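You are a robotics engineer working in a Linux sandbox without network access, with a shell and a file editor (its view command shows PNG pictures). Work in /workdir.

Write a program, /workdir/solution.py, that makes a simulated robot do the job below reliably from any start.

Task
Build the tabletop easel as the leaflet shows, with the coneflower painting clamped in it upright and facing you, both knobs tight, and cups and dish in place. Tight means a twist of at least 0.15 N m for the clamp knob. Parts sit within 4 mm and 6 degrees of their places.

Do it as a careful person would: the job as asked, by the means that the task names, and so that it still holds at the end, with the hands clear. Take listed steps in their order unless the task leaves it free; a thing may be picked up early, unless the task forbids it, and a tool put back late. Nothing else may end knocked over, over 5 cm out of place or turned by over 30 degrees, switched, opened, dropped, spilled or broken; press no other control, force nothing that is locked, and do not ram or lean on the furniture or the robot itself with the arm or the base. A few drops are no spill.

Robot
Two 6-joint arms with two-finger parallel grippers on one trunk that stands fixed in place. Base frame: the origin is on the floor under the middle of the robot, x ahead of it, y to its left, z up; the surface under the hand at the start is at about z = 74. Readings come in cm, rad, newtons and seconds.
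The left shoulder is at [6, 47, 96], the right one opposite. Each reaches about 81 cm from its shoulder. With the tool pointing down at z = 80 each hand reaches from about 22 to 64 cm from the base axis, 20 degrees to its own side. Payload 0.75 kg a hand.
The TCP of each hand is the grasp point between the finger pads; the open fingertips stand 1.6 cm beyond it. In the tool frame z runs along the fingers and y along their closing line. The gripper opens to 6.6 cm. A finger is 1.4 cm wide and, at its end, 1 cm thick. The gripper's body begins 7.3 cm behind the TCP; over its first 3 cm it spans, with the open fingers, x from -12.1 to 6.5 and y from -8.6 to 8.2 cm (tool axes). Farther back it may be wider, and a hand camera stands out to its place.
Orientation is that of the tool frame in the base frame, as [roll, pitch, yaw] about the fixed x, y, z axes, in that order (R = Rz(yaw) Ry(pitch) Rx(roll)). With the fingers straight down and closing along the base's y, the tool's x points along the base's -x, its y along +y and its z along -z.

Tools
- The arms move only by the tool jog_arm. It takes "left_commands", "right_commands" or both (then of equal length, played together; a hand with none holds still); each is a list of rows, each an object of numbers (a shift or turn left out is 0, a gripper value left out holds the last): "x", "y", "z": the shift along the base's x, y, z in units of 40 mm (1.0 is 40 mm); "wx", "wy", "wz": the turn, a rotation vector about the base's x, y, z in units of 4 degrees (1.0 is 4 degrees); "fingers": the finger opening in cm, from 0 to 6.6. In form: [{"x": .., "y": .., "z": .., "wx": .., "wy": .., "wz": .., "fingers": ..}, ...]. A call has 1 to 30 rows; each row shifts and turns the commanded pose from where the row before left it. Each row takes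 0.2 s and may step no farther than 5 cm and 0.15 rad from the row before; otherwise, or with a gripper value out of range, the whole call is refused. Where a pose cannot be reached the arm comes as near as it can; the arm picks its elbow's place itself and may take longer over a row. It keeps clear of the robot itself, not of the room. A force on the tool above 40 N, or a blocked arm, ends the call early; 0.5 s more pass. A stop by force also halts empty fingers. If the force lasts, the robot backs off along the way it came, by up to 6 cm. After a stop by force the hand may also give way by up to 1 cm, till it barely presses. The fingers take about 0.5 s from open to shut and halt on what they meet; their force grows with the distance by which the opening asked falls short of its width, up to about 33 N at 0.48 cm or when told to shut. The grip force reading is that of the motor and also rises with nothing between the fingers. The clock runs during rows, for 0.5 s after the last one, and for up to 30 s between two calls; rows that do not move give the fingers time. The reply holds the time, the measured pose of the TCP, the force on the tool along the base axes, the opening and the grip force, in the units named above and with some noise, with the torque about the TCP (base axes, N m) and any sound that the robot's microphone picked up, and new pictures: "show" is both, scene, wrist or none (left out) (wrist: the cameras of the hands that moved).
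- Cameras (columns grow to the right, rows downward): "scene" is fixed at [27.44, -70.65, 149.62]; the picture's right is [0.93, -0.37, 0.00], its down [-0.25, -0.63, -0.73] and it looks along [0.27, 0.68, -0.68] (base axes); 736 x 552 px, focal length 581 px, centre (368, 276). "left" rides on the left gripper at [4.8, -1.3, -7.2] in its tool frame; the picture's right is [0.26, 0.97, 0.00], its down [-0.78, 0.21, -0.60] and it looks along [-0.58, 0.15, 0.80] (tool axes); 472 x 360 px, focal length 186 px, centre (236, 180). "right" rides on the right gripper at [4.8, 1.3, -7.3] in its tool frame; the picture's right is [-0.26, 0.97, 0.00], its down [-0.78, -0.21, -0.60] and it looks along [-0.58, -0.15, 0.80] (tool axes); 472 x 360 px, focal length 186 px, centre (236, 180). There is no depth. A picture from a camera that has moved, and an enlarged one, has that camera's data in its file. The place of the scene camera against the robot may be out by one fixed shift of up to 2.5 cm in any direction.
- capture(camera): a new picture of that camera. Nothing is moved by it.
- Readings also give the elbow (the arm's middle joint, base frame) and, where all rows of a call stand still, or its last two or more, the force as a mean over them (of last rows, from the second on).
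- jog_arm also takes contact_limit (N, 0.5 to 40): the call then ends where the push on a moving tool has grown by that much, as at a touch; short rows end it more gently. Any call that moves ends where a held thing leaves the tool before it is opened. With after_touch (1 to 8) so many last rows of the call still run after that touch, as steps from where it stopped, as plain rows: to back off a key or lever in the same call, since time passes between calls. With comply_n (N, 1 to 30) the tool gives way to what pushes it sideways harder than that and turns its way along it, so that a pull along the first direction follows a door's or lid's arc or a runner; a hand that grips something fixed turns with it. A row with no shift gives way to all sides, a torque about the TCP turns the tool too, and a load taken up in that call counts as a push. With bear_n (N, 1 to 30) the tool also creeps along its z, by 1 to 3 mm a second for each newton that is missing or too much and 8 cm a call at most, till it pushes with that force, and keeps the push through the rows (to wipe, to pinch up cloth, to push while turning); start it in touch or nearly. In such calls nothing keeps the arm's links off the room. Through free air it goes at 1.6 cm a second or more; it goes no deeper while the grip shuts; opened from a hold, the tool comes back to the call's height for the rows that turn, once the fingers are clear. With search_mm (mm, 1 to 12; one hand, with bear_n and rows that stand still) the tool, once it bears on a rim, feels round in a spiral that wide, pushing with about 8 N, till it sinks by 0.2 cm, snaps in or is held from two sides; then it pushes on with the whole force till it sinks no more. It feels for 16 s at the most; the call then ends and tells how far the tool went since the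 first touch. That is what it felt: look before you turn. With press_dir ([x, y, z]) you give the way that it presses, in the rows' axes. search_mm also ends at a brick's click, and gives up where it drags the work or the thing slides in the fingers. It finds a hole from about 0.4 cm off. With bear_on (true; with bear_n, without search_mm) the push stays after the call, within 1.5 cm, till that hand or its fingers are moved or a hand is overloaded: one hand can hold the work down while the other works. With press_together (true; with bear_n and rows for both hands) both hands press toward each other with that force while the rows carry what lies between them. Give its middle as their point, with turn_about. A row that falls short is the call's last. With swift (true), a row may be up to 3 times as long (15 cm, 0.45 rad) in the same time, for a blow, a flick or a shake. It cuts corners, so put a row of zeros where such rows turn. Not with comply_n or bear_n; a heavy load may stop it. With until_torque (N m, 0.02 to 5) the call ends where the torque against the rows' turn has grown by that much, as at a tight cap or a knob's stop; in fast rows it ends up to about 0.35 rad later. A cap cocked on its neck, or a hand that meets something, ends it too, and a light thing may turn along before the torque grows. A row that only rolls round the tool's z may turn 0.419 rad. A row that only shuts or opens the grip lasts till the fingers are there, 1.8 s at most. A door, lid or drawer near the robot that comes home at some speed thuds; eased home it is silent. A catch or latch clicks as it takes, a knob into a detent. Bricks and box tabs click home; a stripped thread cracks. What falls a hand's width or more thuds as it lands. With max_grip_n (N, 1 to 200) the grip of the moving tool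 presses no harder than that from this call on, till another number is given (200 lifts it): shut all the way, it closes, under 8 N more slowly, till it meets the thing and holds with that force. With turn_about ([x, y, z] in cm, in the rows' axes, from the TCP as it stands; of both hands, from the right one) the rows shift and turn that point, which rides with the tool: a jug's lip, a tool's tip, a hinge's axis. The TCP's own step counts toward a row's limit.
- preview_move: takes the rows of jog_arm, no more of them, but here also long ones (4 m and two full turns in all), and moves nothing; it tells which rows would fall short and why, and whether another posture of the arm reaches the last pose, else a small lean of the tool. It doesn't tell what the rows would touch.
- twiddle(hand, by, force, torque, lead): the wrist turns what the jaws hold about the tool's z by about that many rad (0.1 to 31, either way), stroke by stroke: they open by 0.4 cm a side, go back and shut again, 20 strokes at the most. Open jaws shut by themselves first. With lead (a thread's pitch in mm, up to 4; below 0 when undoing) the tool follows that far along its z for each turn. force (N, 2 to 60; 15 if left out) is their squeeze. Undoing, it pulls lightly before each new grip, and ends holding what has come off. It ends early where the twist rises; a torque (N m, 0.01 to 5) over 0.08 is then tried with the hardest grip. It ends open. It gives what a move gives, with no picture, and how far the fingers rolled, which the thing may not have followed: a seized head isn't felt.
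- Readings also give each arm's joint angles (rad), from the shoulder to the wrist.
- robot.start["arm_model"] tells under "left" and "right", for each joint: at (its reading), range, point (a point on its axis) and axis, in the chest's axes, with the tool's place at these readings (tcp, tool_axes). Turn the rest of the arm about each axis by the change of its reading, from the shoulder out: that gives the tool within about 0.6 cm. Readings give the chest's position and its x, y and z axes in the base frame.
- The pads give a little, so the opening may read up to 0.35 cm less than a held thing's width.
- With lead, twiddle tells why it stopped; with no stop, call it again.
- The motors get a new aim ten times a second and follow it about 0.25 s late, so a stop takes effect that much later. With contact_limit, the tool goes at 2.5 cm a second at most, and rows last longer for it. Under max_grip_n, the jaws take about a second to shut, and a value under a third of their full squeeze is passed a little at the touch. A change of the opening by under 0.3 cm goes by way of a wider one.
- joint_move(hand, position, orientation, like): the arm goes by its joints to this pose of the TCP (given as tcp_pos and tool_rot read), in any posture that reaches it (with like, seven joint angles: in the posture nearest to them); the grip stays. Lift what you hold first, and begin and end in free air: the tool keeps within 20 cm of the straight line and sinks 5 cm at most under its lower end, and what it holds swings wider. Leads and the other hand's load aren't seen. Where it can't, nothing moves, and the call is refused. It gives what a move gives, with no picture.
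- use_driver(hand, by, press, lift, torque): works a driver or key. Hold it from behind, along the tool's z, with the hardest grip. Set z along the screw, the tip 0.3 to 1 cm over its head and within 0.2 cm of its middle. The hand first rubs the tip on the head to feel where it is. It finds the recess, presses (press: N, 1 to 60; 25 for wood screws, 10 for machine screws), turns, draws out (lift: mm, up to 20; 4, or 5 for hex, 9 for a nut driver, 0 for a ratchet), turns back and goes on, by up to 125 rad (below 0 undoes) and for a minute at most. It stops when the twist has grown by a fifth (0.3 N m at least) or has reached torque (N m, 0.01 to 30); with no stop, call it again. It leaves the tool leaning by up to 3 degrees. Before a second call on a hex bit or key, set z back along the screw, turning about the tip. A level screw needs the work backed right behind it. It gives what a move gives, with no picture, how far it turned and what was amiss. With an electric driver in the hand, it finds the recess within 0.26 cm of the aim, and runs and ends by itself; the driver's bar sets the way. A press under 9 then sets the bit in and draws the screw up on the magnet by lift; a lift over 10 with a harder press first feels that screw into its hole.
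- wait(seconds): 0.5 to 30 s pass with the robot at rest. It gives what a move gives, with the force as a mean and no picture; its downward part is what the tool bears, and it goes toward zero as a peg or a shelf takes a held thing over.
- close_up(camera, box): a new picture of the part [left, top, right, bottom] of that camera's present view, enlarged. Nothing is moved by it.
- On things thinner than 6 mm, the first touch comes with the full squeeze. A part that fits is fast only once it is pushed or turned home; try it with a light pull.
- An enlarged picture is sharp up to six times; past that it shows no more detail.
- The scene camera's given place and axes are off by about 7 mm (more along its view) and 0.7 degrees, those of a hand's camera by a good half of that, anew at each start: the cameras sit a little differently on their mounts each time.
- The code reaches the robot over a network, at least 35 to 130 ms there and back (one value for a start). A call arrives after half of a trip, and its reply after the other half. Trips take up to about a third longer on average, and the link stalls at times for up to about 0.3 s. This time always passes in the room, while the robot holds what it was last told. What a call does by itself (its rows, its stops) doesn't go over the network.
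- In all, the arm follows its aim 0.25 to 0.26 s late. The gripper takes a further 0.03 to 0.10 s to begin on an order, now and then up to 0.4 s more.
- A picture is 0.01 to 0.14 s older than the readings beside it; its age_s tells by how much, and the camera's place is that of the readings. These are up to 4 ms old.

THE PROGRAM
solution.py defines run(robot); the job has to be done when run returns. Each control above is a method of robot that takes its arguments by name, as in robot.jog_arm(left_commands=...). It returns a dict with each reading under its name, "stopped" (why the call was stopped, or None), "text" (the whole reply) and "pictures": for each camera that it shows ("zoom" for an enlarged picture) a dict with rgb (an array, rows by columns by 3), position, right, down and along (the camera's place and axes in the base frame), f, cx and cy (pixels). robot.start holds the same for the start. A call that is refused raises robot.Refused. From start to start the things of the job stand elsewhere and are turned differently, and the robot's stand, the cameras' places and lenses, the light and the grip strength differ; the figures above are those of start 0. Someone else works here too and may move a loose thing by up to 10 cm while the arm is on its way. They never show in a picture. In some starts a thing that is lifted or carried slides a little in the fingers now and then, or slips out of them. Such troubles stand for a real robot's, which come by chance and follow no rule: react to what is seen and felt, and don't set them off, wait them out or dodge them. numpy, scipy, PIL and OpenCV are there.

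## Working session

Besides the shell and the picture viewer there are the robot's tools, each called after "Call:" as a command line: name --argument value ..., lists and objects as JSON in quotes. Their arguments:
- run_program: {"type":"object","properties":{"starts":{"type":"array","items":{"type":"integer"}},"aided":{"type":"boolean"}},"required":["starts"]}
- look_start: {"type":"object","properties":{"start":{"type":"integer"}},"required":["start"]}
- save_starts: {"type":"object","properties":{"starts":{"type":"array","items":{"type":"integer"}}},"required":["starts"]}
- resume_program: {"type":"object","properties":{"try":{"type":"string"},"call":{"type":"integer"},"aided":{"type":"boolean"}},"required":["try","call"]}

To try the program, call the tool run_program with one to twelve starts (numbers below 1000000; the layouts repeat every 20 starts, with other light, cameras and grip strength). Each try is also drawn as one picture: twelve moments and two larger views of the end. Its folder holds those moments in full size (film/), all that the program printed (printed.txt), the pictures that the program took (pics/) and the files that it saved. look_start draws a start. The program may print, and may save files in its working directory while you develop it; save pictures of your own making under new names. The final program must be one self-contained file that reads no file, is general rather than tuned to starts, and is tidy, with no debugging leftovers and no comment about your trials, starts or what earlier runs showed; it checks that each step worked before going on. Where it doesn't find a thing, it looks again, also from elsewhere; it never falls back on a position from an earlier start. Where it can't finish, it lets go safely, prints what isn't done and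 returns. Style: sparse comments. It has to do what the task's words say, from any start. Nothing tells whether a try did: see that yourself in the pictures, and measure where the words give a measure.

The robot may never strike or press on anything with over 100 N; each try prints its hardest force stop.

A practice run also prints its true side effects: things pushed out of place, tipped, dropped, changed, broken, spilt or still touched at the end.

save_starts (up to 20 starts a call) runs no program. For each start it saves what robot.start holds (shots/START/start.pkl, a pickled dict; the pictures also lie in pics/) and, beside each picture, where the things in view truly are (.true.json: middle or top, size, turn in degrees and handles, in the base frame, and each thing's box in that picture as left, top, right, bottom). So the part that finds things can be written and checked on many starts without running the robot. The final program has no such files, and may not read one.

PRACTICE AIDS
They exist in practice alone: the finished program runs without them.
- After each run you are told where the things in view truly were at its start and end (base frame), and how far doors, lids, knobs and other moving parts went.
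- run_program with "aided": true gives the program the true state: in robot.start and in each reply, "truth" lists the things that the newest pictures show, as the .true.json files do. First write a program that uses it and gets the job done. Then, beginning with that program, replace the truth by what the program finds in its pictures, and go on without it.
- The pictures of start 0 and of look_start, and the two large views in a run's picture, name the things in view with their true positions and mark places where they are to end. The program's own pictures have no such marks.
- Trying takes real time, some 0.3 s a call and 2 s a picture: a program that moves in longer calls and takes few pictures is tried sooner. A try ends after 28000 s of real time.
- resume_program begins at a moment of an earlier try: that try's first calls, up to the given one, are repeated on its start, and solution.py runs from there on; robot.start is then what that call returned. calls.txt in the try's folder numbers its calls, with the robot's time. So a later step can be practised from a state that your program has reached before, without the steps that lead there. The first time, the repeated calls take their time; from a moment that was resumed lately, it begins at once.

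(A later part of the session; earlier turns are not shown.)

Call:
run_program --starts '[0,2,3,11,13,16,18]' --aided true

```text
start 0: the program ran to its end; ended at 92 s after 39 calls; force stops 0; side effects: none; picture: runs/012_start0/film.png
truly, at the start (base frame, cm): easel base middle [44.8, -6.0, 78.3], turned -90.0 degrees; easel upright middle [48.7, 13.9, 76.6], turned -90.0 degrees; stop peg middle [55.1, -36.0, 76.8], turned 53.0 degrees; water cup middle [62.4, 38.9, 75.8], turned 91.0 degrees; easel upright middle [48.7, 8.9, 76.6], turned -90.0 degrees; stop peg middle [66.4, -11.7, 75.8], turned -93.0 degrees; water cup middle [68.1, 14.9, 76.5], turned 41.0 degrees; easel ledge middle [37.4, -29.5, 76.2], turned -90.0 degrees; coneflower painting middle [44.5, 26.7, 76.7], turned -90.0 degrees; top clamp middle [45.7, -33.0, 76.6], turned -81.0 degrees; head rail middle [73.9, -31.7, 74.6], turned 51.0 degrees; porcelain dish middle [59.1, -23.1, 76.0], turned 12.0 degrees; clamp knob middle [59.4, -9.2, 75.9], turned -13.0 degrees; clamp knob middle [60.2, -30.7, 75.9], turned 39.0 degrees; easel board middle [50.5, -6.0, 75.6], turned -90.0 degrees
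truly, at the end (base frame, cm): easel base middle [44.8, -6.0, 78.3], turned -90.0 degrees; easel upright middle [48.7, 13.9, 76.6], turned -90.0 degrees; stop peg middle [55.1, -36.0, 76.8], turned 53.0 degrees; water cup middle [62.4, 38.9, 75.8], turned 91.0 degrees; easel upright middle [48.7, 8.9, 76.6], turned -90.0 degrees; stop peg middle [66.4, -11.7, 75.8], turned -93.0 degrees; water cup middle [68.1, 14.9, 76.5], turned 41.0 degrees; easel ledge middle [37.4, -29.5, 76.2], turned -90.0 degrees; coneflower painting middle [44.5, 26.7, 76.7], turned -90.0 degrees; top clamp middle [45.7, -33.0, 76.6], turned -81.0 degrees; head rail middle [73.9, -31.7, 74.6], turned 51.0 degrees; porcelain dish middle [59.1, -23.1, 76.0], turned 12.0 degrees; clamp knob middle [59.4, -9.2, 75.9], turned -13.0 degrees; clamp knob middle [60.2, -30.7, 75.9], turned 39.0 degrees

start 2: the program ran to its end; ended at 96 s after 41 calls; force stops 0; side effects: none; picture: runs/012_start2/film.png
truly, at the start (base frame, cm): easel base middle [44.3, -6.0, 78.3], turned -90.0 degrees; easel upright middle [48.3, 13.9, 76.6], turned -90.0 degrees; stop peg middle [44.1, 17.4, 76.8], turned 106.0 degrees; water cup middle [65.3, 37.2, 76.5], turned 95.0 degrees; easel upright middle [48.3, 8.9, 76.6], turned -90.0 degrees; stop peg middle [56.4, 5.0, 76.8], turned 65.0 degrees; water cup middle [53.9, 25.3, 76.9], turned 175.0 degrees; easel ledge middle [36.8, -29.5, 76.2], turned -90.0 degrees; coneflower painting middle [44.2, 26.7, 76.7], turned -90.0 degrees; top clamp middle [46.9, -29.5, 76.7], turned -90.0 degrees; head rail middle [57.3, -22.6, 75.7], turned -26.0 degrees; porcelain dish middle [71.4, -27.2, 74.9], turned 150.0 degrees; clamp knob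 middle [69.5, -18.5, 74.8], turned -179.0 degrees; clamp knob middle [63.9, 5.3, 75.9], turned 13.0 degrees; easel board middle [50.0, -6.0, 75.6], turned -90.0 degrees
truly, at the end (base frame, cm): easel base middle [44.3, -6.0, 78.3], turned -90.0 degrees; easel upright middle [48.3, 13.9, 76.6], turned -90.0 degrees; stop peg middle [44.1, 17.4, 76.8], turned 106.0 degrees; water cup middle [65.3, 37.2, 76.5], turned 95.0 degrees; easel upright middle [48.3, 8.9, 76.6], turned -90.0 degrees; stop peg middle [56.4, 5.0, 76.8], turned 65.0 degrees; water cup middle [53.9, 25.3, 76.9], turned 175.0 degrees; easel ledge middle [36.8, -29.5, 76.2], turned -90.0 degrees; coneflower painting middle [44.2, 26.7, 76.7], turned -90.0 degrees; top clamp middle [46.9, -29.5, 76.7], turned -90.0 degrees; head rail middle [57.3, -22.6, 75.7], turned -26.0 degrees; porcelain dish middle [71.4, -27.2, 74.9], turned 150.0 degrees; clamp knob middle [69.5, -18.5, 74.8], turned -179.0 degrees; clamp knob middle [63.9, 5.3, 75.9], turned 13.0 degrees

start 3: the program ran to its end; ended at 99 s after 40 calls; force stops 0; side effects: none; picture: runs/012_start3/film.png
truly, at the start (base frame, cm): easel base middle [39.9, -1.0, 78.3], turned -90.0 degrees; easel upright middle [43.7, 18.9, 76.6], turned -90.0 degrees; stop peg middle [63.1, 4.6, 75.7], turned 98.0 degrees; water cup middle [63.0, 44.2, 75.8], turned 26.0 degrees; easel upright middle [43.7, 13.9, 76.6], turned -90.0 degrees; stop peg middle [40.7, 22.3, 76.8], turned -74.0 degrees; water cup middle [51.5, 28.6, 76.9], turned -64.0 degrees; easel ledge middle [31.8, -22.7, 76.2], turned 100.0 degrees; coneflower painting middle [39.5, 31.7, 76.7], turned -90.0 degrees; top clamp middle [51.2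, -19.7, 75.9], turned -155.0 degrees; head rail middle [53.0, -33.6, 75.7], turned -174.0 degrees; porcelain dish middle [65.3, -4.9, 75.5], turned -45.0 degrees; clamp knob middle [54.5, -10.5, 75.9], turned -120.0 degrees; easel board middle [45.5, -1.0, 75.6], turned -90.0 degrees; tabletop easel leaflet middle [77.8, 31.4, 87.3], turned -88.0 degrees
truly, at the end (base frame, cm): easel base middle [39.9, -1.0, 78.3], turned -90.0 degrees; easel upright middle [43.7, 18.9, 76.6], turned -90.0 degrees; stop peg middle [63.1, 4.6, 75.7], turned 98.0 degrees; water cup middle [63.0, 44.2, 75.8], turned 26.0 degrees; easel upright middle [43.7, 13.9, 76.6], turned -90.0 degrees; stop peg middle [40.7, 22.3, 76.8], turned -74.0 degrees; water cup middle [51.5, 28.6, 76.9], turned -64.0 degrees; easel ledge middle [31.8, -22.7, 76.2], turned 100.0 degrees; coneflower painting middle [39.5, 31.7, 76.7], turned -90.0 degrees; top clamp middle [51.2, -19.7, 75.9], turned -155.0 degrees; head rail middle [53.0, -33.6, 75.7], turned -174.0 degrees; porcelain dish middle [65.3, -4.9, 75.5], turned -45.0 degrees; clamp knob middle [59.9, 22.2, 75.9], turned 21.0 degrees; clamp knob middle [54.5, -10.5, 75.9], turned -120.0 degrees

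start 11: the program ran to its end; ended at 96 s after 40 calls; force stops 0; side effects: none; picture: runs/012_start11/film.png
truly, at the start (base frame, cm): easel base middle [37.9, -3.3, 78.3], turned -176.0 degrees; easel upright middle [43.7, 18.9, 76.6], turned -90.0 degrees; stop peg middle [51.3, 28.5, 76.8], turned 150.0 degrees; water cup middle [61.7, 40.4, 76.9], turned 85.0 degrees; easel upright middle [43.7, 13.9, 76.6], turned -90.0 degrees; stop peg middle [62.8, -28.7, 75.7], turned -45.0 degrees; water cup middle [60.6, 34.3, 76.9], turned -11.0 degrees; easel ledge middle [32.4, -24.5, 76.2], turned -90.0 degrees; coneflower painting middle [39.5, 31.7, 76.7], turned -90.0 degrees; top clamp middle [40.5, -32.8, 76.6], turned -92.0 degrees; head rail middle [49.5, -24.5, 75.7], turned -90.0 degrees; porcelain dish middle [57.1, -10.1, 76.0], turned 109.0 degrees; clamp knob middle [63.5, 8.4, 74.8], turned -24.0 degrees; clamp knob middle [57.7, 0.2, 75.9], turned 179.0 degrees; easel board middle [45.5, -1.0, 75.6], turned -90.0 degrees
truly, at the end (base frame, cm): easel base middle [37.9, -3.3, 78.3], turned -176.0 degrees; easel upright middle [43.7, 18.9, 76.6], turned -90.0 degrees; stop peg middle [51.3, 28.5, 76.8], turned 150.0 degrees; water cup middle [61.7, 40.4, 76.9], turned 85.0 degrees; easel upright middle [43.7, 13.9, 76.6], turned -90.0 degrees; stop peg middle [62.8, -28.7, 75.7], turned -45.0 degrees; water cup middle [60.6, 34.3, 76.9], turned -11.0 degrees; easel ledge middle [32.4, -24.5, 76.2], turned -90.0 degrees; coneflower painting middle [39.5, 31.7, 76.7], turned -90.0 degrees; top clamp middle [40.5, -32.8, 76.6], turned -92.0 degrees; head rail middle [49.5, -24.5, 75.7], turned -90.0 degrees; porcelain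 dish middle [57.1, -10.1, 76.0], turned 109.0 degrees; clamp knob middle [63.5, 8.4, 74.8], turned -24.0 degrees; clamp knob middle [57.7, 0.2, 75.9], turned 179.0 degrees

start 13: the program ran to its end; ended at 92 s after 39 calls; force stops 0; side effects: none; picture: runs/012_start13/film.png
truly, at the start (base frame, cm): easel base middle [44.9, -6.0, 78.3], turned -90.0 degrees; easel upright middle [48.7, 13.9, 76.6], turned -90.0 degrees; stop peg middle [56.7, 27.0, 76.8], turned -102.0 degrees; water cup middle [60.5, 41.8, 75.8], turned -54.0 degrees; easel upright middle [48.7, 8.9, 76.6], turned -90.0 degrees; stop peg middle [32.9, 2.0, 75.7], turned 86.0 degrees; water cup middle [49.0, 38.3, 75.8], turned -6.0 degrees; easel ledge middle [34.1, -26.7, 76.2], turned 92.0 degrees; coneflower painting middle [44.5, 26.7, 76.7], turned -90.0 degrees; top clamp middle [45.4, -36.4, 76.6], turned -76.0 degrees; head rail middle [54.5, -29.5, 75.7], turned -90.0 degrees; porcelain dish middle [63.4, -34.7, 76.0], turned -128.0 degrees; clamp knob middle [64.3, 30.5, 75.9], turned 7.0 degrees; clamp knob middle [68.8, 15.9, 75.2], turned 89.0 degrees; easel board middle [50.5, -6.0, 75.6], turned -90.0 degrees; tabletop easel leaflet middle [84.8, 28.7, 87.3], turned -85.0 degrees
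truly, at the end (base frame, cm): easel base middle [44.9, -6.0, 78.3], turned -90.0 degrees; easel upright middle [48.7, 13.9, 76.6], turned -90.0 degrees; stop peg middle [56.7, 27.0, 76.8], turned -102.0 degrees; water cup middle [60.5, 41.8, 75.8], turned -54.0 degrees; easel upright middle [48.7, 8.9, 76.6], turned -90.0 degrees; stop peg middle [32.9, 2.0, 75.7], turned 86.0 degrees; water cup middle [49.0, 38.3, 75.8], turned -6.0 degrees; easel ledge middle [34.1, -26.7, 76.2], turned 92.0 degrees; coneflower painting middle [44.5, 26.7, 76.7], turned -90.0 degrees; top clamp middle [45.4, -36.4, 76.6], turned -76.0 degrees; head rail middle [54.5, -29.5, 75.7], turned -90.0 degrees; porcelain dish middle [63.4, -34.7, 76.0], turned -128.0 degrees; clamp knob middle [64.3, 30.5, 75.9], turned 7.0 degrees; clamp knob middle [68.8, 15.9, 75.2], turned 89.0 degrees

start 16: the program ran to its end; ended at 97 s after 41 calls; force stops 0; side effects: none; picture: runs/012_start16/film.png
truly, at the start (base frame, cm): easel base middle [38.0, -2.9, 78.3], turned -91.0 degrees; easel upright middle [42.1, 17.0, 76.6], turned -91.0 degrees; stop peg middle [46.3, 27.2, 76.8], turned 65.0 degrees; water cup middle [60.6, 44.4, 75.8], turned 166.0 degrees; easel upright middle [42.0, 12.0, 76.6], turned -91.0 degrees; stop peg middle [59.6, 17.9, 76.8], turned 48.0 degrees; water cup middle [58.1, 25.4, 76.9], turned 82.0 degrees; easel ledge middle [31.6, -31.9, 76.2], turned 90.0 degrees; coneflower painting middle [38.0, 29.8, 76.7], turned -91.0 degrees; top clamp middle [40.3, -26.4, 76.7], turned -91.0 degrees; head rail middle [56.0, -17.4, 75.7], turned -173.0 degrees; porcelain dish middle [62.9, -29.7, 75.5], turned 171.0 degrees; clamp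 knob middle [58.4, 1.2, 75.9], turned 159.0 degrees; clamp knob middle [61.1, -6.0, 75.2], turned -69.0 degrees; easel board middle [43.6, -2.9, 75.6], turned -91.0 degrees
truly, at the end (base frame, cm): easel base middle [38.0, -2.9, 78.3], turned -91.0 degrees; easel upright middle [42.1, 17.0, 76.6], turned -91.0 degrees; stop peg middle [46.3, 27.2, 76.8], turned 65.0 degrees; water cup middle [60.6, 44.4, 75.8], turned 166.0 degrees; easel upright middle [42.0, 12.0, 76.6], turned -91.0 degrees; stop peg middle [59.6, 17.9, 76.8], turned 48.0 degrees; water cup middle [58.1, 25.4, 76.9], turned 82.0 degrees; easel ledge middle [31.6, -31.9, 76.2], turned 90.0 degrees; coneflower painting middle [38.0, 29.8, 76.7], turned -91.0 degrees; top clamp middle [40.3, -26.4, 76.7], turned -91.0 degrees; head rail middle [56.0, -17.4, 75.7], turned -173.0 degrees; porcelain dish middle [62.9, -29.7, 75.5], turned 171.0 degrees; clamp knob middle [58.4, 1.2, 75.9], turned 159.0 degrees; clamp knob middle [61.1, -6.0, 75.2], turned -69.0 degrees

start 18: the program ran to its end; ended at 97 s after 41 calls; force stops 0; side effects: none; picture: runs/012_start18/film.png
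truly, at the start (base frame, cm): easel base middle [38.3, 8.2, 78.3], turned 10.0 degrees; easel upright middle [43.7, 28.9, 76.6], turned -90.0 degrees; stop peg middle [58.8, 24.3, 76.8], turned 141.0 degrees; water cup middle [59.7, 37.9, 76.9], turned -38.0 degrees; easel upright middle [43.7, 23.9, 76.6], turned -90.0 degrees; stop peg middle [61.4, -14.0, 76.8], turned 59.0 degrees; water cup middle [65.2, 13.2, 75.8], turned -167.0 degrees; easel ledge middle [32.4, -14.5, 76.2], turned -90.0 degrees; coneflower painting middle [50.2, 54.9, 75.0], turned -97.0 degrees; top clamp middle [39.6, -20.5, 75.9], turned 90.0 degrees; head rail middle [50.0, -17.8, 75.7], turned -101.0 degrees; porcelain dish middle [64.7, -5.0, 75.5], turned -127.0 degrees; clamp knob middle [55.0, 10.3, 75.9], turned 112.0 degrees; clamp knob middle [54.3, -3.3, 75.9], turned -30.0 degrees; easel board middle [45.5, 9.0, 75.6], turned -90.0 degrees
truly, at the end (base frame, cm): easel base middle [38.3, 8.2, 78.3], turned 10.0 degrees; easel upright middle [43.7, 28.9, 76.6], turned -90.0 degrees; stop peg middle [58.8, 24.3, 76.8], turned 141.0 degrees; water cup middle [59.7, 37.9, 76.9], turned -38.0 degrees; easel upright middle [43.7, 23.9, 76.6], turned -90.0 degrees; stop peg middle [61.4, -14.0, 76.8], turned 59.0 degrees; water cup middle [65.2, 13.2, 75.8], turned -167.0 degrees; easel ledge middle [32.4, -14.5, 76.2], turned -90.0 degrees; coneflower painting middle [50.2, 54.9, 75.0], turned -97.0 degrees; top clamp middle [39.6, -20.5, 75.9], turned 90.0 degrees; head rail middle [50.0, -17.8, 75.7], turned -101.0 degrees; porcelain dish middle [64.7, -5.0, 75.5], turned -127.0 degrees; clamp knob middle [55.0, 10.3, 75.9], turned 112.0 degrees; clamp knob middle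 [54.3, -3.3, 75.9], turned -30.0 degrees
```

```bash
cd /workdir; grep -h 'BAD\|MISS\|CHECK\|STOP' runs/012_start*/log.txt | cut -c1-200; grep VS runs/012_start16/log.txt
```

```text
39 92| CHECKPOINT seen cpu 39
40 96| VS peg      err [-0.6  -0.48  1.43] up [ 0.06 -0.    1.  ] tilt 0 yaw 26 45 BAD
40 96| CHECKPOINT seen cpu 45
39 92| VS cup      err [ 0.18  0.25 -0.21] up [ 0.03 -0.02  1.  ] tilt 0 yaw 114 36 BAD
39 92| CHECKPOINT seen cpu 51
41 97| VS dish     err [ 0.21  0.06 -0.39] up [-0.12  0.14  0.98] tilt 10 yaw 81 261 BAD
41 97| VS cup      err [ 0.37  0.13 -0.26] up [0.01 0.11 0.99] tilt 0 yaw 156 256 BAD
41 97| CHECKPOINT seen cpu 46
41 97| VS upright  err [-2.09 -0.01 -0.04] up [-1.   -0.03  0.  ] tilt 90 yaw 179 0 BAD
41 97| CHECKPOINT seen cpu 36
41 96| CHECKPOINT seen cpu 46
40 98| VS dish     err [ 0.29  0.08 -0.24] up [-0.1   0.05  0.99] tilt 9 yaw 43 45 BAD
40 98| VS knob     err [ 5.47 32.79 -0.06] up [-0.03  0.02  1.  ] tilt 0 yaw 9 -30 BAD
40 98| CHECKPOINT seen cpu 37
41 97| VS base     err [-0.02  0.18 -0.04] up [0. 0. 1.] tilt 0 yaw -0 -1 
41 97| VS upright  err [ 0.13  0.1  -0.05] up [-1.  0. -0.] tilt 90 yaw 0 -1 
41 97| VS upright  err [ 0.14  0.12 -0.06] up [-1.    0.02  0.  ] tilt 90 yaw 1 -1 
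41 97| VS painting err [ 0.23  0.19 -0.07] up [-1. -0.  0.] tilt 0 yaw -0 -1 
41 97| VS clamp    err [-0.08  0.07 -0.02] up [0.01 0.01 1.  ] tilt 0 yaw 0 -1 
41 97| VS ledge    err [-0.19  0.13 -0.03] up [-0.01 -0.    1.  ] tilt 0 yaw -180 180 
41 97| VS rail     err [ 0.03  0.02 -0.05] up [-0.04  0.01  1.  ] tilt 0 yaw -82 -83 
41 97| VS dish     err [ 0.21  0.06 -0.39] up [-0.12  0.14  0.98] tilt 10 yaw 81 261 BAD
41 97| VS cup      err [ 0.17  0.01 -0.13] up [0.02 0.09 1.  ] tilt 0 yaw 159 172 
41 97| VS cup      err [ 0.37  0.13 -0.26] up [0.01 0.11 0.99] tilt 0 yaw 156 256 BAD
41 97| VS knob     err [ 0.03 -0.06  0.09] up [1.   0.06 0.06] tilt 90 yaw -162 21 
41 97| VS knob     err [ 0.09  0.   -0.11] up [-0.    0.05  1.  ] tilt 0 yaw -179 249 
41 97| VS peg      err [ 0.23  0.19 -0.11] up [ 0.02 -0.01  1.  ] tilt 0 yaw 51 155 
41 97| VS peg      err [ 0.17  0.02 -0.04] up [ 0.04 -0.01  1.  ] tilt 0 yaw 45 138 
```

```bash
cd /workdir && wc -l src/*.py && cat src/a_geom.py
```

```text
  340 src/a_geom.py
   93 src/b_parts.py
  217 src/c_vision.py
  167 src/d_find.py
  297 src/e_arm.py
  241 src/f_bench.py
 1355 total
"""Builds the tabletop easel. Lengths are in cm, poses are 4 x 4 matrices in a world tied to the board."""
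import itertools

import cv2
import numpy as np
from numpy.linalg import inv, norm
from scipy.sparse.csgraph import dijkstra
from scipy.spatial import ConvexHull
from scipy.spatial.transform import Rotation

X, Y, Z = np.eye(3)
EYE = np.eye(4)
DEG = np.pi / 180
RANDOM = np.random.default_rng(0)
cv2.setNumThreads(1)


class Mishap(Exception):
    """A step did not work out and has to be tried again."""


# ---------------------------------------------------------------- geometry

def first(row):
    return row[0]


def unit(v):
    return np.asarray(v, float) / (norm(v, axis=-1, keepdims=True) + 1e-12)


def skew(v):
    return np.cross(np.eye(3), np.asarray(v, float)[..., None, :])


def rot(vec):
    angle = norm(vec, axis=-1)[..., None, None]
    k = skew(vec) / (angle + 1e-12)
    return np.eye(3) + np.sin(angle) * k + (1 - np.cos(angle)) * k @ k


def rotvec(R):
    return Rotation.from_matrix(R[:3, :3]).as_rotvec()


def pose(p=(0, 0, 0), R=np.eye(3)):
    T = np.zeros(np.broadcast_shapes(np.shape(p)[:-1], R.shape[:-2]) + (4, 4))
    T[..., :3, :3], T[..., :3, 3], T[..., 3, 3] = R, p, 1
    return T


def shift(x=0.0, y=0.0, z=0.0):
    return pose(np.stack(np.broadcast_arrays(x, y, z), -1))


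def turn(axis, degrees, about=np.zeros(3)):
    R = rot(unit(axis) * np.asarray(degrees)[..., None] * DEG)
    return pose(about - R @ np.asarray(about, float), R)


def facing(z, y):
    """The rotation with this z axis and its y axis as near as can be to y."""
    z = unit(z)
    x = unit(np.cross(y, z))
    return np.stack(np.broadcast_arrays(x, np.cross(z, x), z), -1)


def nudge(six):
    return pose(six[..., :3], rot(six[..., 3:]))


def offset(T):
    return np.r_[T[:3, 3], rotvec(T)]


def apply(T, points):
    points = np.asarray(points, float)
    return points @ T[..., :3, :3].swapaxes(-1, -2) + (T[..., None, :3, 3] if points.ndim > 1 else T[..., :3, 3])


def adjoint(T):
    A = np.zeros((6, 6))
    A[:3, :3] = A[3:, 3:] = T[:3, :3]
    A[:3, 3:] = skew(T[:3, 3]) @ T[:3, :3]
    return A


def apart(A, B):
    """Distance and angle in degrees between two poses."""
    cosine = (np.sum(A[..., :3, :3] * B[..., :3, :3], (-1, -2)) - 1) / 2
    return norm(A[..., :3, 3] - B[..., :3, 3], axis=-1), np.arccos(np.clip(cosine, -1, 1)) / DEG


def between(a, b):
    return np.arccos(np.clip(np.sum(unit(a) * unit(b), -1), -1, 1)) / DEG


def blend(A, B, t):
    return A @ nudge(offset(inv(A) @ B) * np.asarray(t)[..., None])


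def swing(a, b):
    """The smallest rotation that takes direction a to direction b."""
    return rot(unit(np.cross(a, b) + 1e-9 * np.cross(a, (0.6, 0.8, 0.1))) * between(a, b)[..., None] * DEG)


def heading(T):
    return np.arctan2(T[1, 0] - T[0, 1], T[0, 0] + T[1, 1]) / DEG


def box(xs, ys, zs):
    return np.array(list(itertools.product(xs, ys, zs)), float)


def prism(outline, zs):
    return np.array([(x, y, z) for x, y in outline for z in zs], float)


def lathe(profile, x=0.0, y=0.0, sides=24):
    angles = np.arange(sides) * 2 * np.pi / sides
    grow = 2 / (1 + np.cos(np.pi / sides))
    return np.array([(x + grow * r * np.cos(a), y + grow * r * np.sin(a), z) for r, z in profile for a in angles])


def octagon(hx, hy, cut):
    return [(sx * x, sy * y) for sx in (-1, 1) for sy in (-1, 1) for x, y in ((hx, hy - cut), (hx - cut, hy))]


class Convex:
    def __init__(self, corners):
        hull = ConvexHull(corners)
        self.corners = corners[hull.vertices]
        planes = hull.equations[np.unique(hull.equations.round(5) + 0.0, axis=0, return_index=True)[1]]
        self.n, self.d = planes[:, :3], planes[:, 3]
        self.centre, self.half = (corners.min(0) + corners.max(0)) / 2, np.ptp(corners, axis=0) / 2
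        self.radius = norm(corners - self.centre, axis=1).max()
        self.round = self.half[0] if len(planes) > 12 and np.isclose(*self.half[:2]) else 0.0
        edges = {}
        for i, (face, others) in enumerate(zip(hull.simplices, hull.neighbors)):
            for k, j in enumerate(others):
                n1, n2 = hull.equations[i, :3], hull.equations[j, :3]
                if n1 @ n2 < 0.9999:
                    edges[tuple(sorted(np.delete(face, k)))] = n1, n2
        self.edges = [(corners[a], corners[b], *edges[a, b]) for a, b in sorted(edges)]

    def depth(self, points):
        """Negative inside; outside, no more than the true distance."""
        return (points @ self.n.T + self.d).max(-1)

    def distance(self, points):
        """From the box or the cylinder that holds this solid."""
        out = np.abs(points - self.centre) - self.half + (self.round, self.round, 0)
        flat = np.hypot(*np.maximum(out[:, :2], 0).T) + np.minimum(out[:, :2].max(1), 0) - self.round
        return np.hypot(np.maximum(flat, 0), np.maximum(out[:, 2], 0)) + np.minimum(np.maximum(flat, out[:, 2]), 0)

    def span(self, eye, rays):
        """Where the rays eye + t * ray enter and leave."""
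        rate = rays @ self.n.T
        t = -(self.n @ eye + self.d) / np.where(np.abs(rate) < 1e-9, 1e-9, rate)
        return np.where(rate <= -1e-9, t, -np.inf).max(1), np.where(rate > -1e-9, t, np.inf).min(1)

    def balls(self):
        """Rows of centre and radius that fill the solid, and its corners."""
        r = self.half.min()
        grid = box(*(np.linspace(r - h, h - r, int(np.ceil(2 * (h - r) / max(1.5 * r, 1.3))) + 1) for h in self.half))
        corners = box(*[(-1, 1)] * 3) * (self.half - np.array((0.3, 0.3, 0)) * self.round)
        return np.vstack([np.c_[grid + self.centre, np.full(len(grid), r)], np.c_[corners + self.centre, np.zeros(8)]])


class Shape:
    """Convex solids less convex holes, with points along the edges that a camera may see."""

    def __init__(self, solids, holes=(), step=0.15, blur=0.02, keep=None):
        self.blur = blur
        self.solids, self.holes = [Convex(c) for c in solids], [Convex(c) for c in holes]
        self.corners = np.vstack([s.corners for s in self.solids])
        self.centre = (self.corners.min(0) + self.corners.max(0)) / 2
        self.radius = norm(self.corners - self.centre, axis=1).max()
        if step:
            self.trace_edges(step, keep)

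    def trace_edges(self, step, keep):
        rows = []
        for piece in self.solids + self.holes:
            for a, b, n1, n2 in piece.edges:
                soft = n1 @ n2 > 0.6
                if not (soft and piece in self.holes):
                    count = int(norm(b - a) / step + 0.437) or 1
                    points = a + np.outer((np.arange(count) + 0.5) / count, b - a)
                    rows.append(np.c_[points, np.tile(np.r_[unit(b - a), n1, n2, soft], (count, 1))])
        rows = np.vstack(rows)
        P, along, n1 = rows[:, :3], rows[:, 3:6], rows[:, 6:9]
        ring = np.arange(12) * np.pi / 6 + 0.13
        filled = np.mean([self.inside(P + 0.02 * (np.cos(a) * n1 + np.sin(a) * np.cross(along, n1))) for a in ring], 0)
        rows = rows[np.where(rows[:, 12] > 0, filled < 0.55, np.abs(filled - 0.5) > 0.1) & (filled > 0) & (filled < 1)]
        rows = rows[keep(rows[:, :3])] if keep else rows
        self.P, self.along, self.n1, self.n2 = np.split(rows[:, :12], 4, axis=1)
        self.soft = rows[:, 12] > 0

    def balls(self):
        return np.vstack([s.balls() for s in self.solids])

    def inside(self, points):
        hit = np.any([s.depth(points) < 0 for s in self.solids], 0)
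        for hole in self.holes:
            hit &= hole.depth(points) > 0
        return hit

    def hides(self, eye, points):
        """Which points lie behind this shape as seen from eye (all in the shape's frame)."""
        rays = points - eye
        length = norm(rays, axis=1)
        rays = rays / length[:, None]
        hidden = np.zeros(len(points), bool)
        for solid in self.solids:
            to = solid.centre - eye
            near = np.flatnonzero(~hidden & (to @ to - (rays @ to) ** 2 < solid.radius ** 2))
            if len(near):
                t0, t1 = solid.span(eye, rays[near])
                t0, t1 = np.maximum(t0, 0.3), np.minimum(t1, length[near] - 0.01)
                near, t0, t1 = near[t1 > t0], t0[t1 > t0], t1[t1 > t0]
                through = t1 - t0
                for hole in self.holes if len(near) else ():
                    h0, h1 = hole.span(eye, rays[near])
                    through -= np.maximum(np.minimum(h1, t1) - np.maximum(h0, t0), 0)
                hidden[near] = through > 0.02
        return hidden


class Body:
    """A frame that may carry a shape and ride on a parent."""

    def __init__(self, name, shape=None, local=EYE, parent=None):
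        self.name, self.shape, self.local, self.parent = name, shape, local, parent

    @property
    def T(self):
        return self.local if self.parent is None else self.parent.T @ self.local

    @property
    def centre(self):
        return apply(self.T, self.shape.centre)

    def chain(self):
        return [self] + (self.parent.chain() if self.parent else [])

    def attach(self, parent):
        self.local, self.parent = (self.T if parent is None else inv(parent.T) @ self.T), parent

    def basis(self):
        """The twists, in its own axes, of its uncertain coordinates."""
        return np.eye(6)

    def move(self, step):
        self.local = self.local @ nudge(step)


def clearance(centres, radii, bodies, cap=3.0):
    """For each set of balls, how near it comes to the bodies."""
    flat, radii = centres.reshape(-1, 3), np.broadcast_to(radii, centres.shape[:-1]).ravel()
    gaps = np.full(len(flat), cap)
    if len(flat):
        low, high = (flat - radii[:, None] - cap).T.copy(), (flat + radii[:, None] + cap).T.copy()
        lowest, highest = low.min(1), high.max(1)
        for body in bodies:
            T = body.T
            corners = apply(T, body.shape.corners)
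            a, b = corners.min(0), corners.max(0)
            if np.all(a < highest) and np.all(b > lowest):
                near = np.flatnonzero((low[2] < b[2]) & (high[1] > a[1]) & (low[1] < b[1]) & (high[0] > a[0])
                                      & (low[0] < b[0]) & (high[2] > a[2]))
                local = (flat[near] - T[:3, 3]) @ T[:3, :3]
                for solid in body.shape.solids if len(near) else ():
                    gaps[near] = np.minimum(gaps[near], solid.distance(local) - radii[near])
    return gaps.reshape(centres.shape[:-1]).min(-1)


def hidden(eye, points, bodies):
    covered, rays = np.zeros(len(points), bool), unit(points - eye)
    for body in bodies:
        T = body.T
        to = apply(T, body.shape.centre) - eye
        near = np.flatnonzero(~covered & (to @ to - np.maximum(rays @ to, 0) ** 2 < body.shape.radius ** 2))
        if len(near):
            covered[near] = body.shape.hides((eye - T[:3, 3]) @ T[:3, :3], (points[near] - T[:3, 3]) @ T[:3, :3])
    return covered


# ---------------------------------------------------------------- what is known how well

def spread(cm, degrees):
    """A pose covariance from one or three figures each for shift and turn."""
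    return np.diag(np.r_[np.broadcast_to(cm, 3), np.broadcast_to(degrees, 3) * DEG] ** 2)


class Belief:
    """The joint covariance of all uncertain bodies: the arms' errors, the cameras' mounts and the parts."""

    def __init__(self):
        self.slots, self.P = {}, np.zeros((0, 0))

    def forget(self, body, cov, frame=None):
        if body not in self.slots:
            self.slots[body] = slice(len(self.P), len(self.P) + len(cov))
            self.P = np.pad(self.P, (0, len(cov)))
        self.P[self.slots[body]] = self.P[:, self.slots[body]] = 0
        self.loosen(body, cov, frame)

    def loosen(self, body, cov, frame=None):
        """Adds cov, given in the body's own axes or in those of a frame."""
        if frame is not None:
            to_body = adjoint(inv(body.T) @ frame)
            cov = to_body @ cov @ to_body.T
        self.P[self.slots[body], self.slots[body]] += cov

    def rates(self, body, other, frame):
        """How the body moves against the other, as a twist in frame, with each coordinate."""
        rates, back = np.zeros((6, len(self.P))), inv(frame)
        mine, theirs = body.chain(), other.chain() if other else []
        for link in set(mine) ^ set(theirs):
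            if link in self.slots:
                rates[:, self.slots[link]] = (1 if link in mine else -1) * adjoint(back @ link.T) @ link.basis()
        return rates

    def doubt(self, body, other, frame):
        rates = self.rates(body, other, frame)
        return np.sqrt(np.diag(rates @ self.P @ rates.T))

    def move(self, step):
        for body, slot in self.slots.items():
            if step[slot].any():
                body.move(step[slot])

    def save(self):
        return self.P.copy(), [(body, dict(vars(body))) for body in self.slots]

    def restore(self, saved):
        self.P = saved[0].copy()
        for body, state in saved[1]:
            vars(body).update(state)
```

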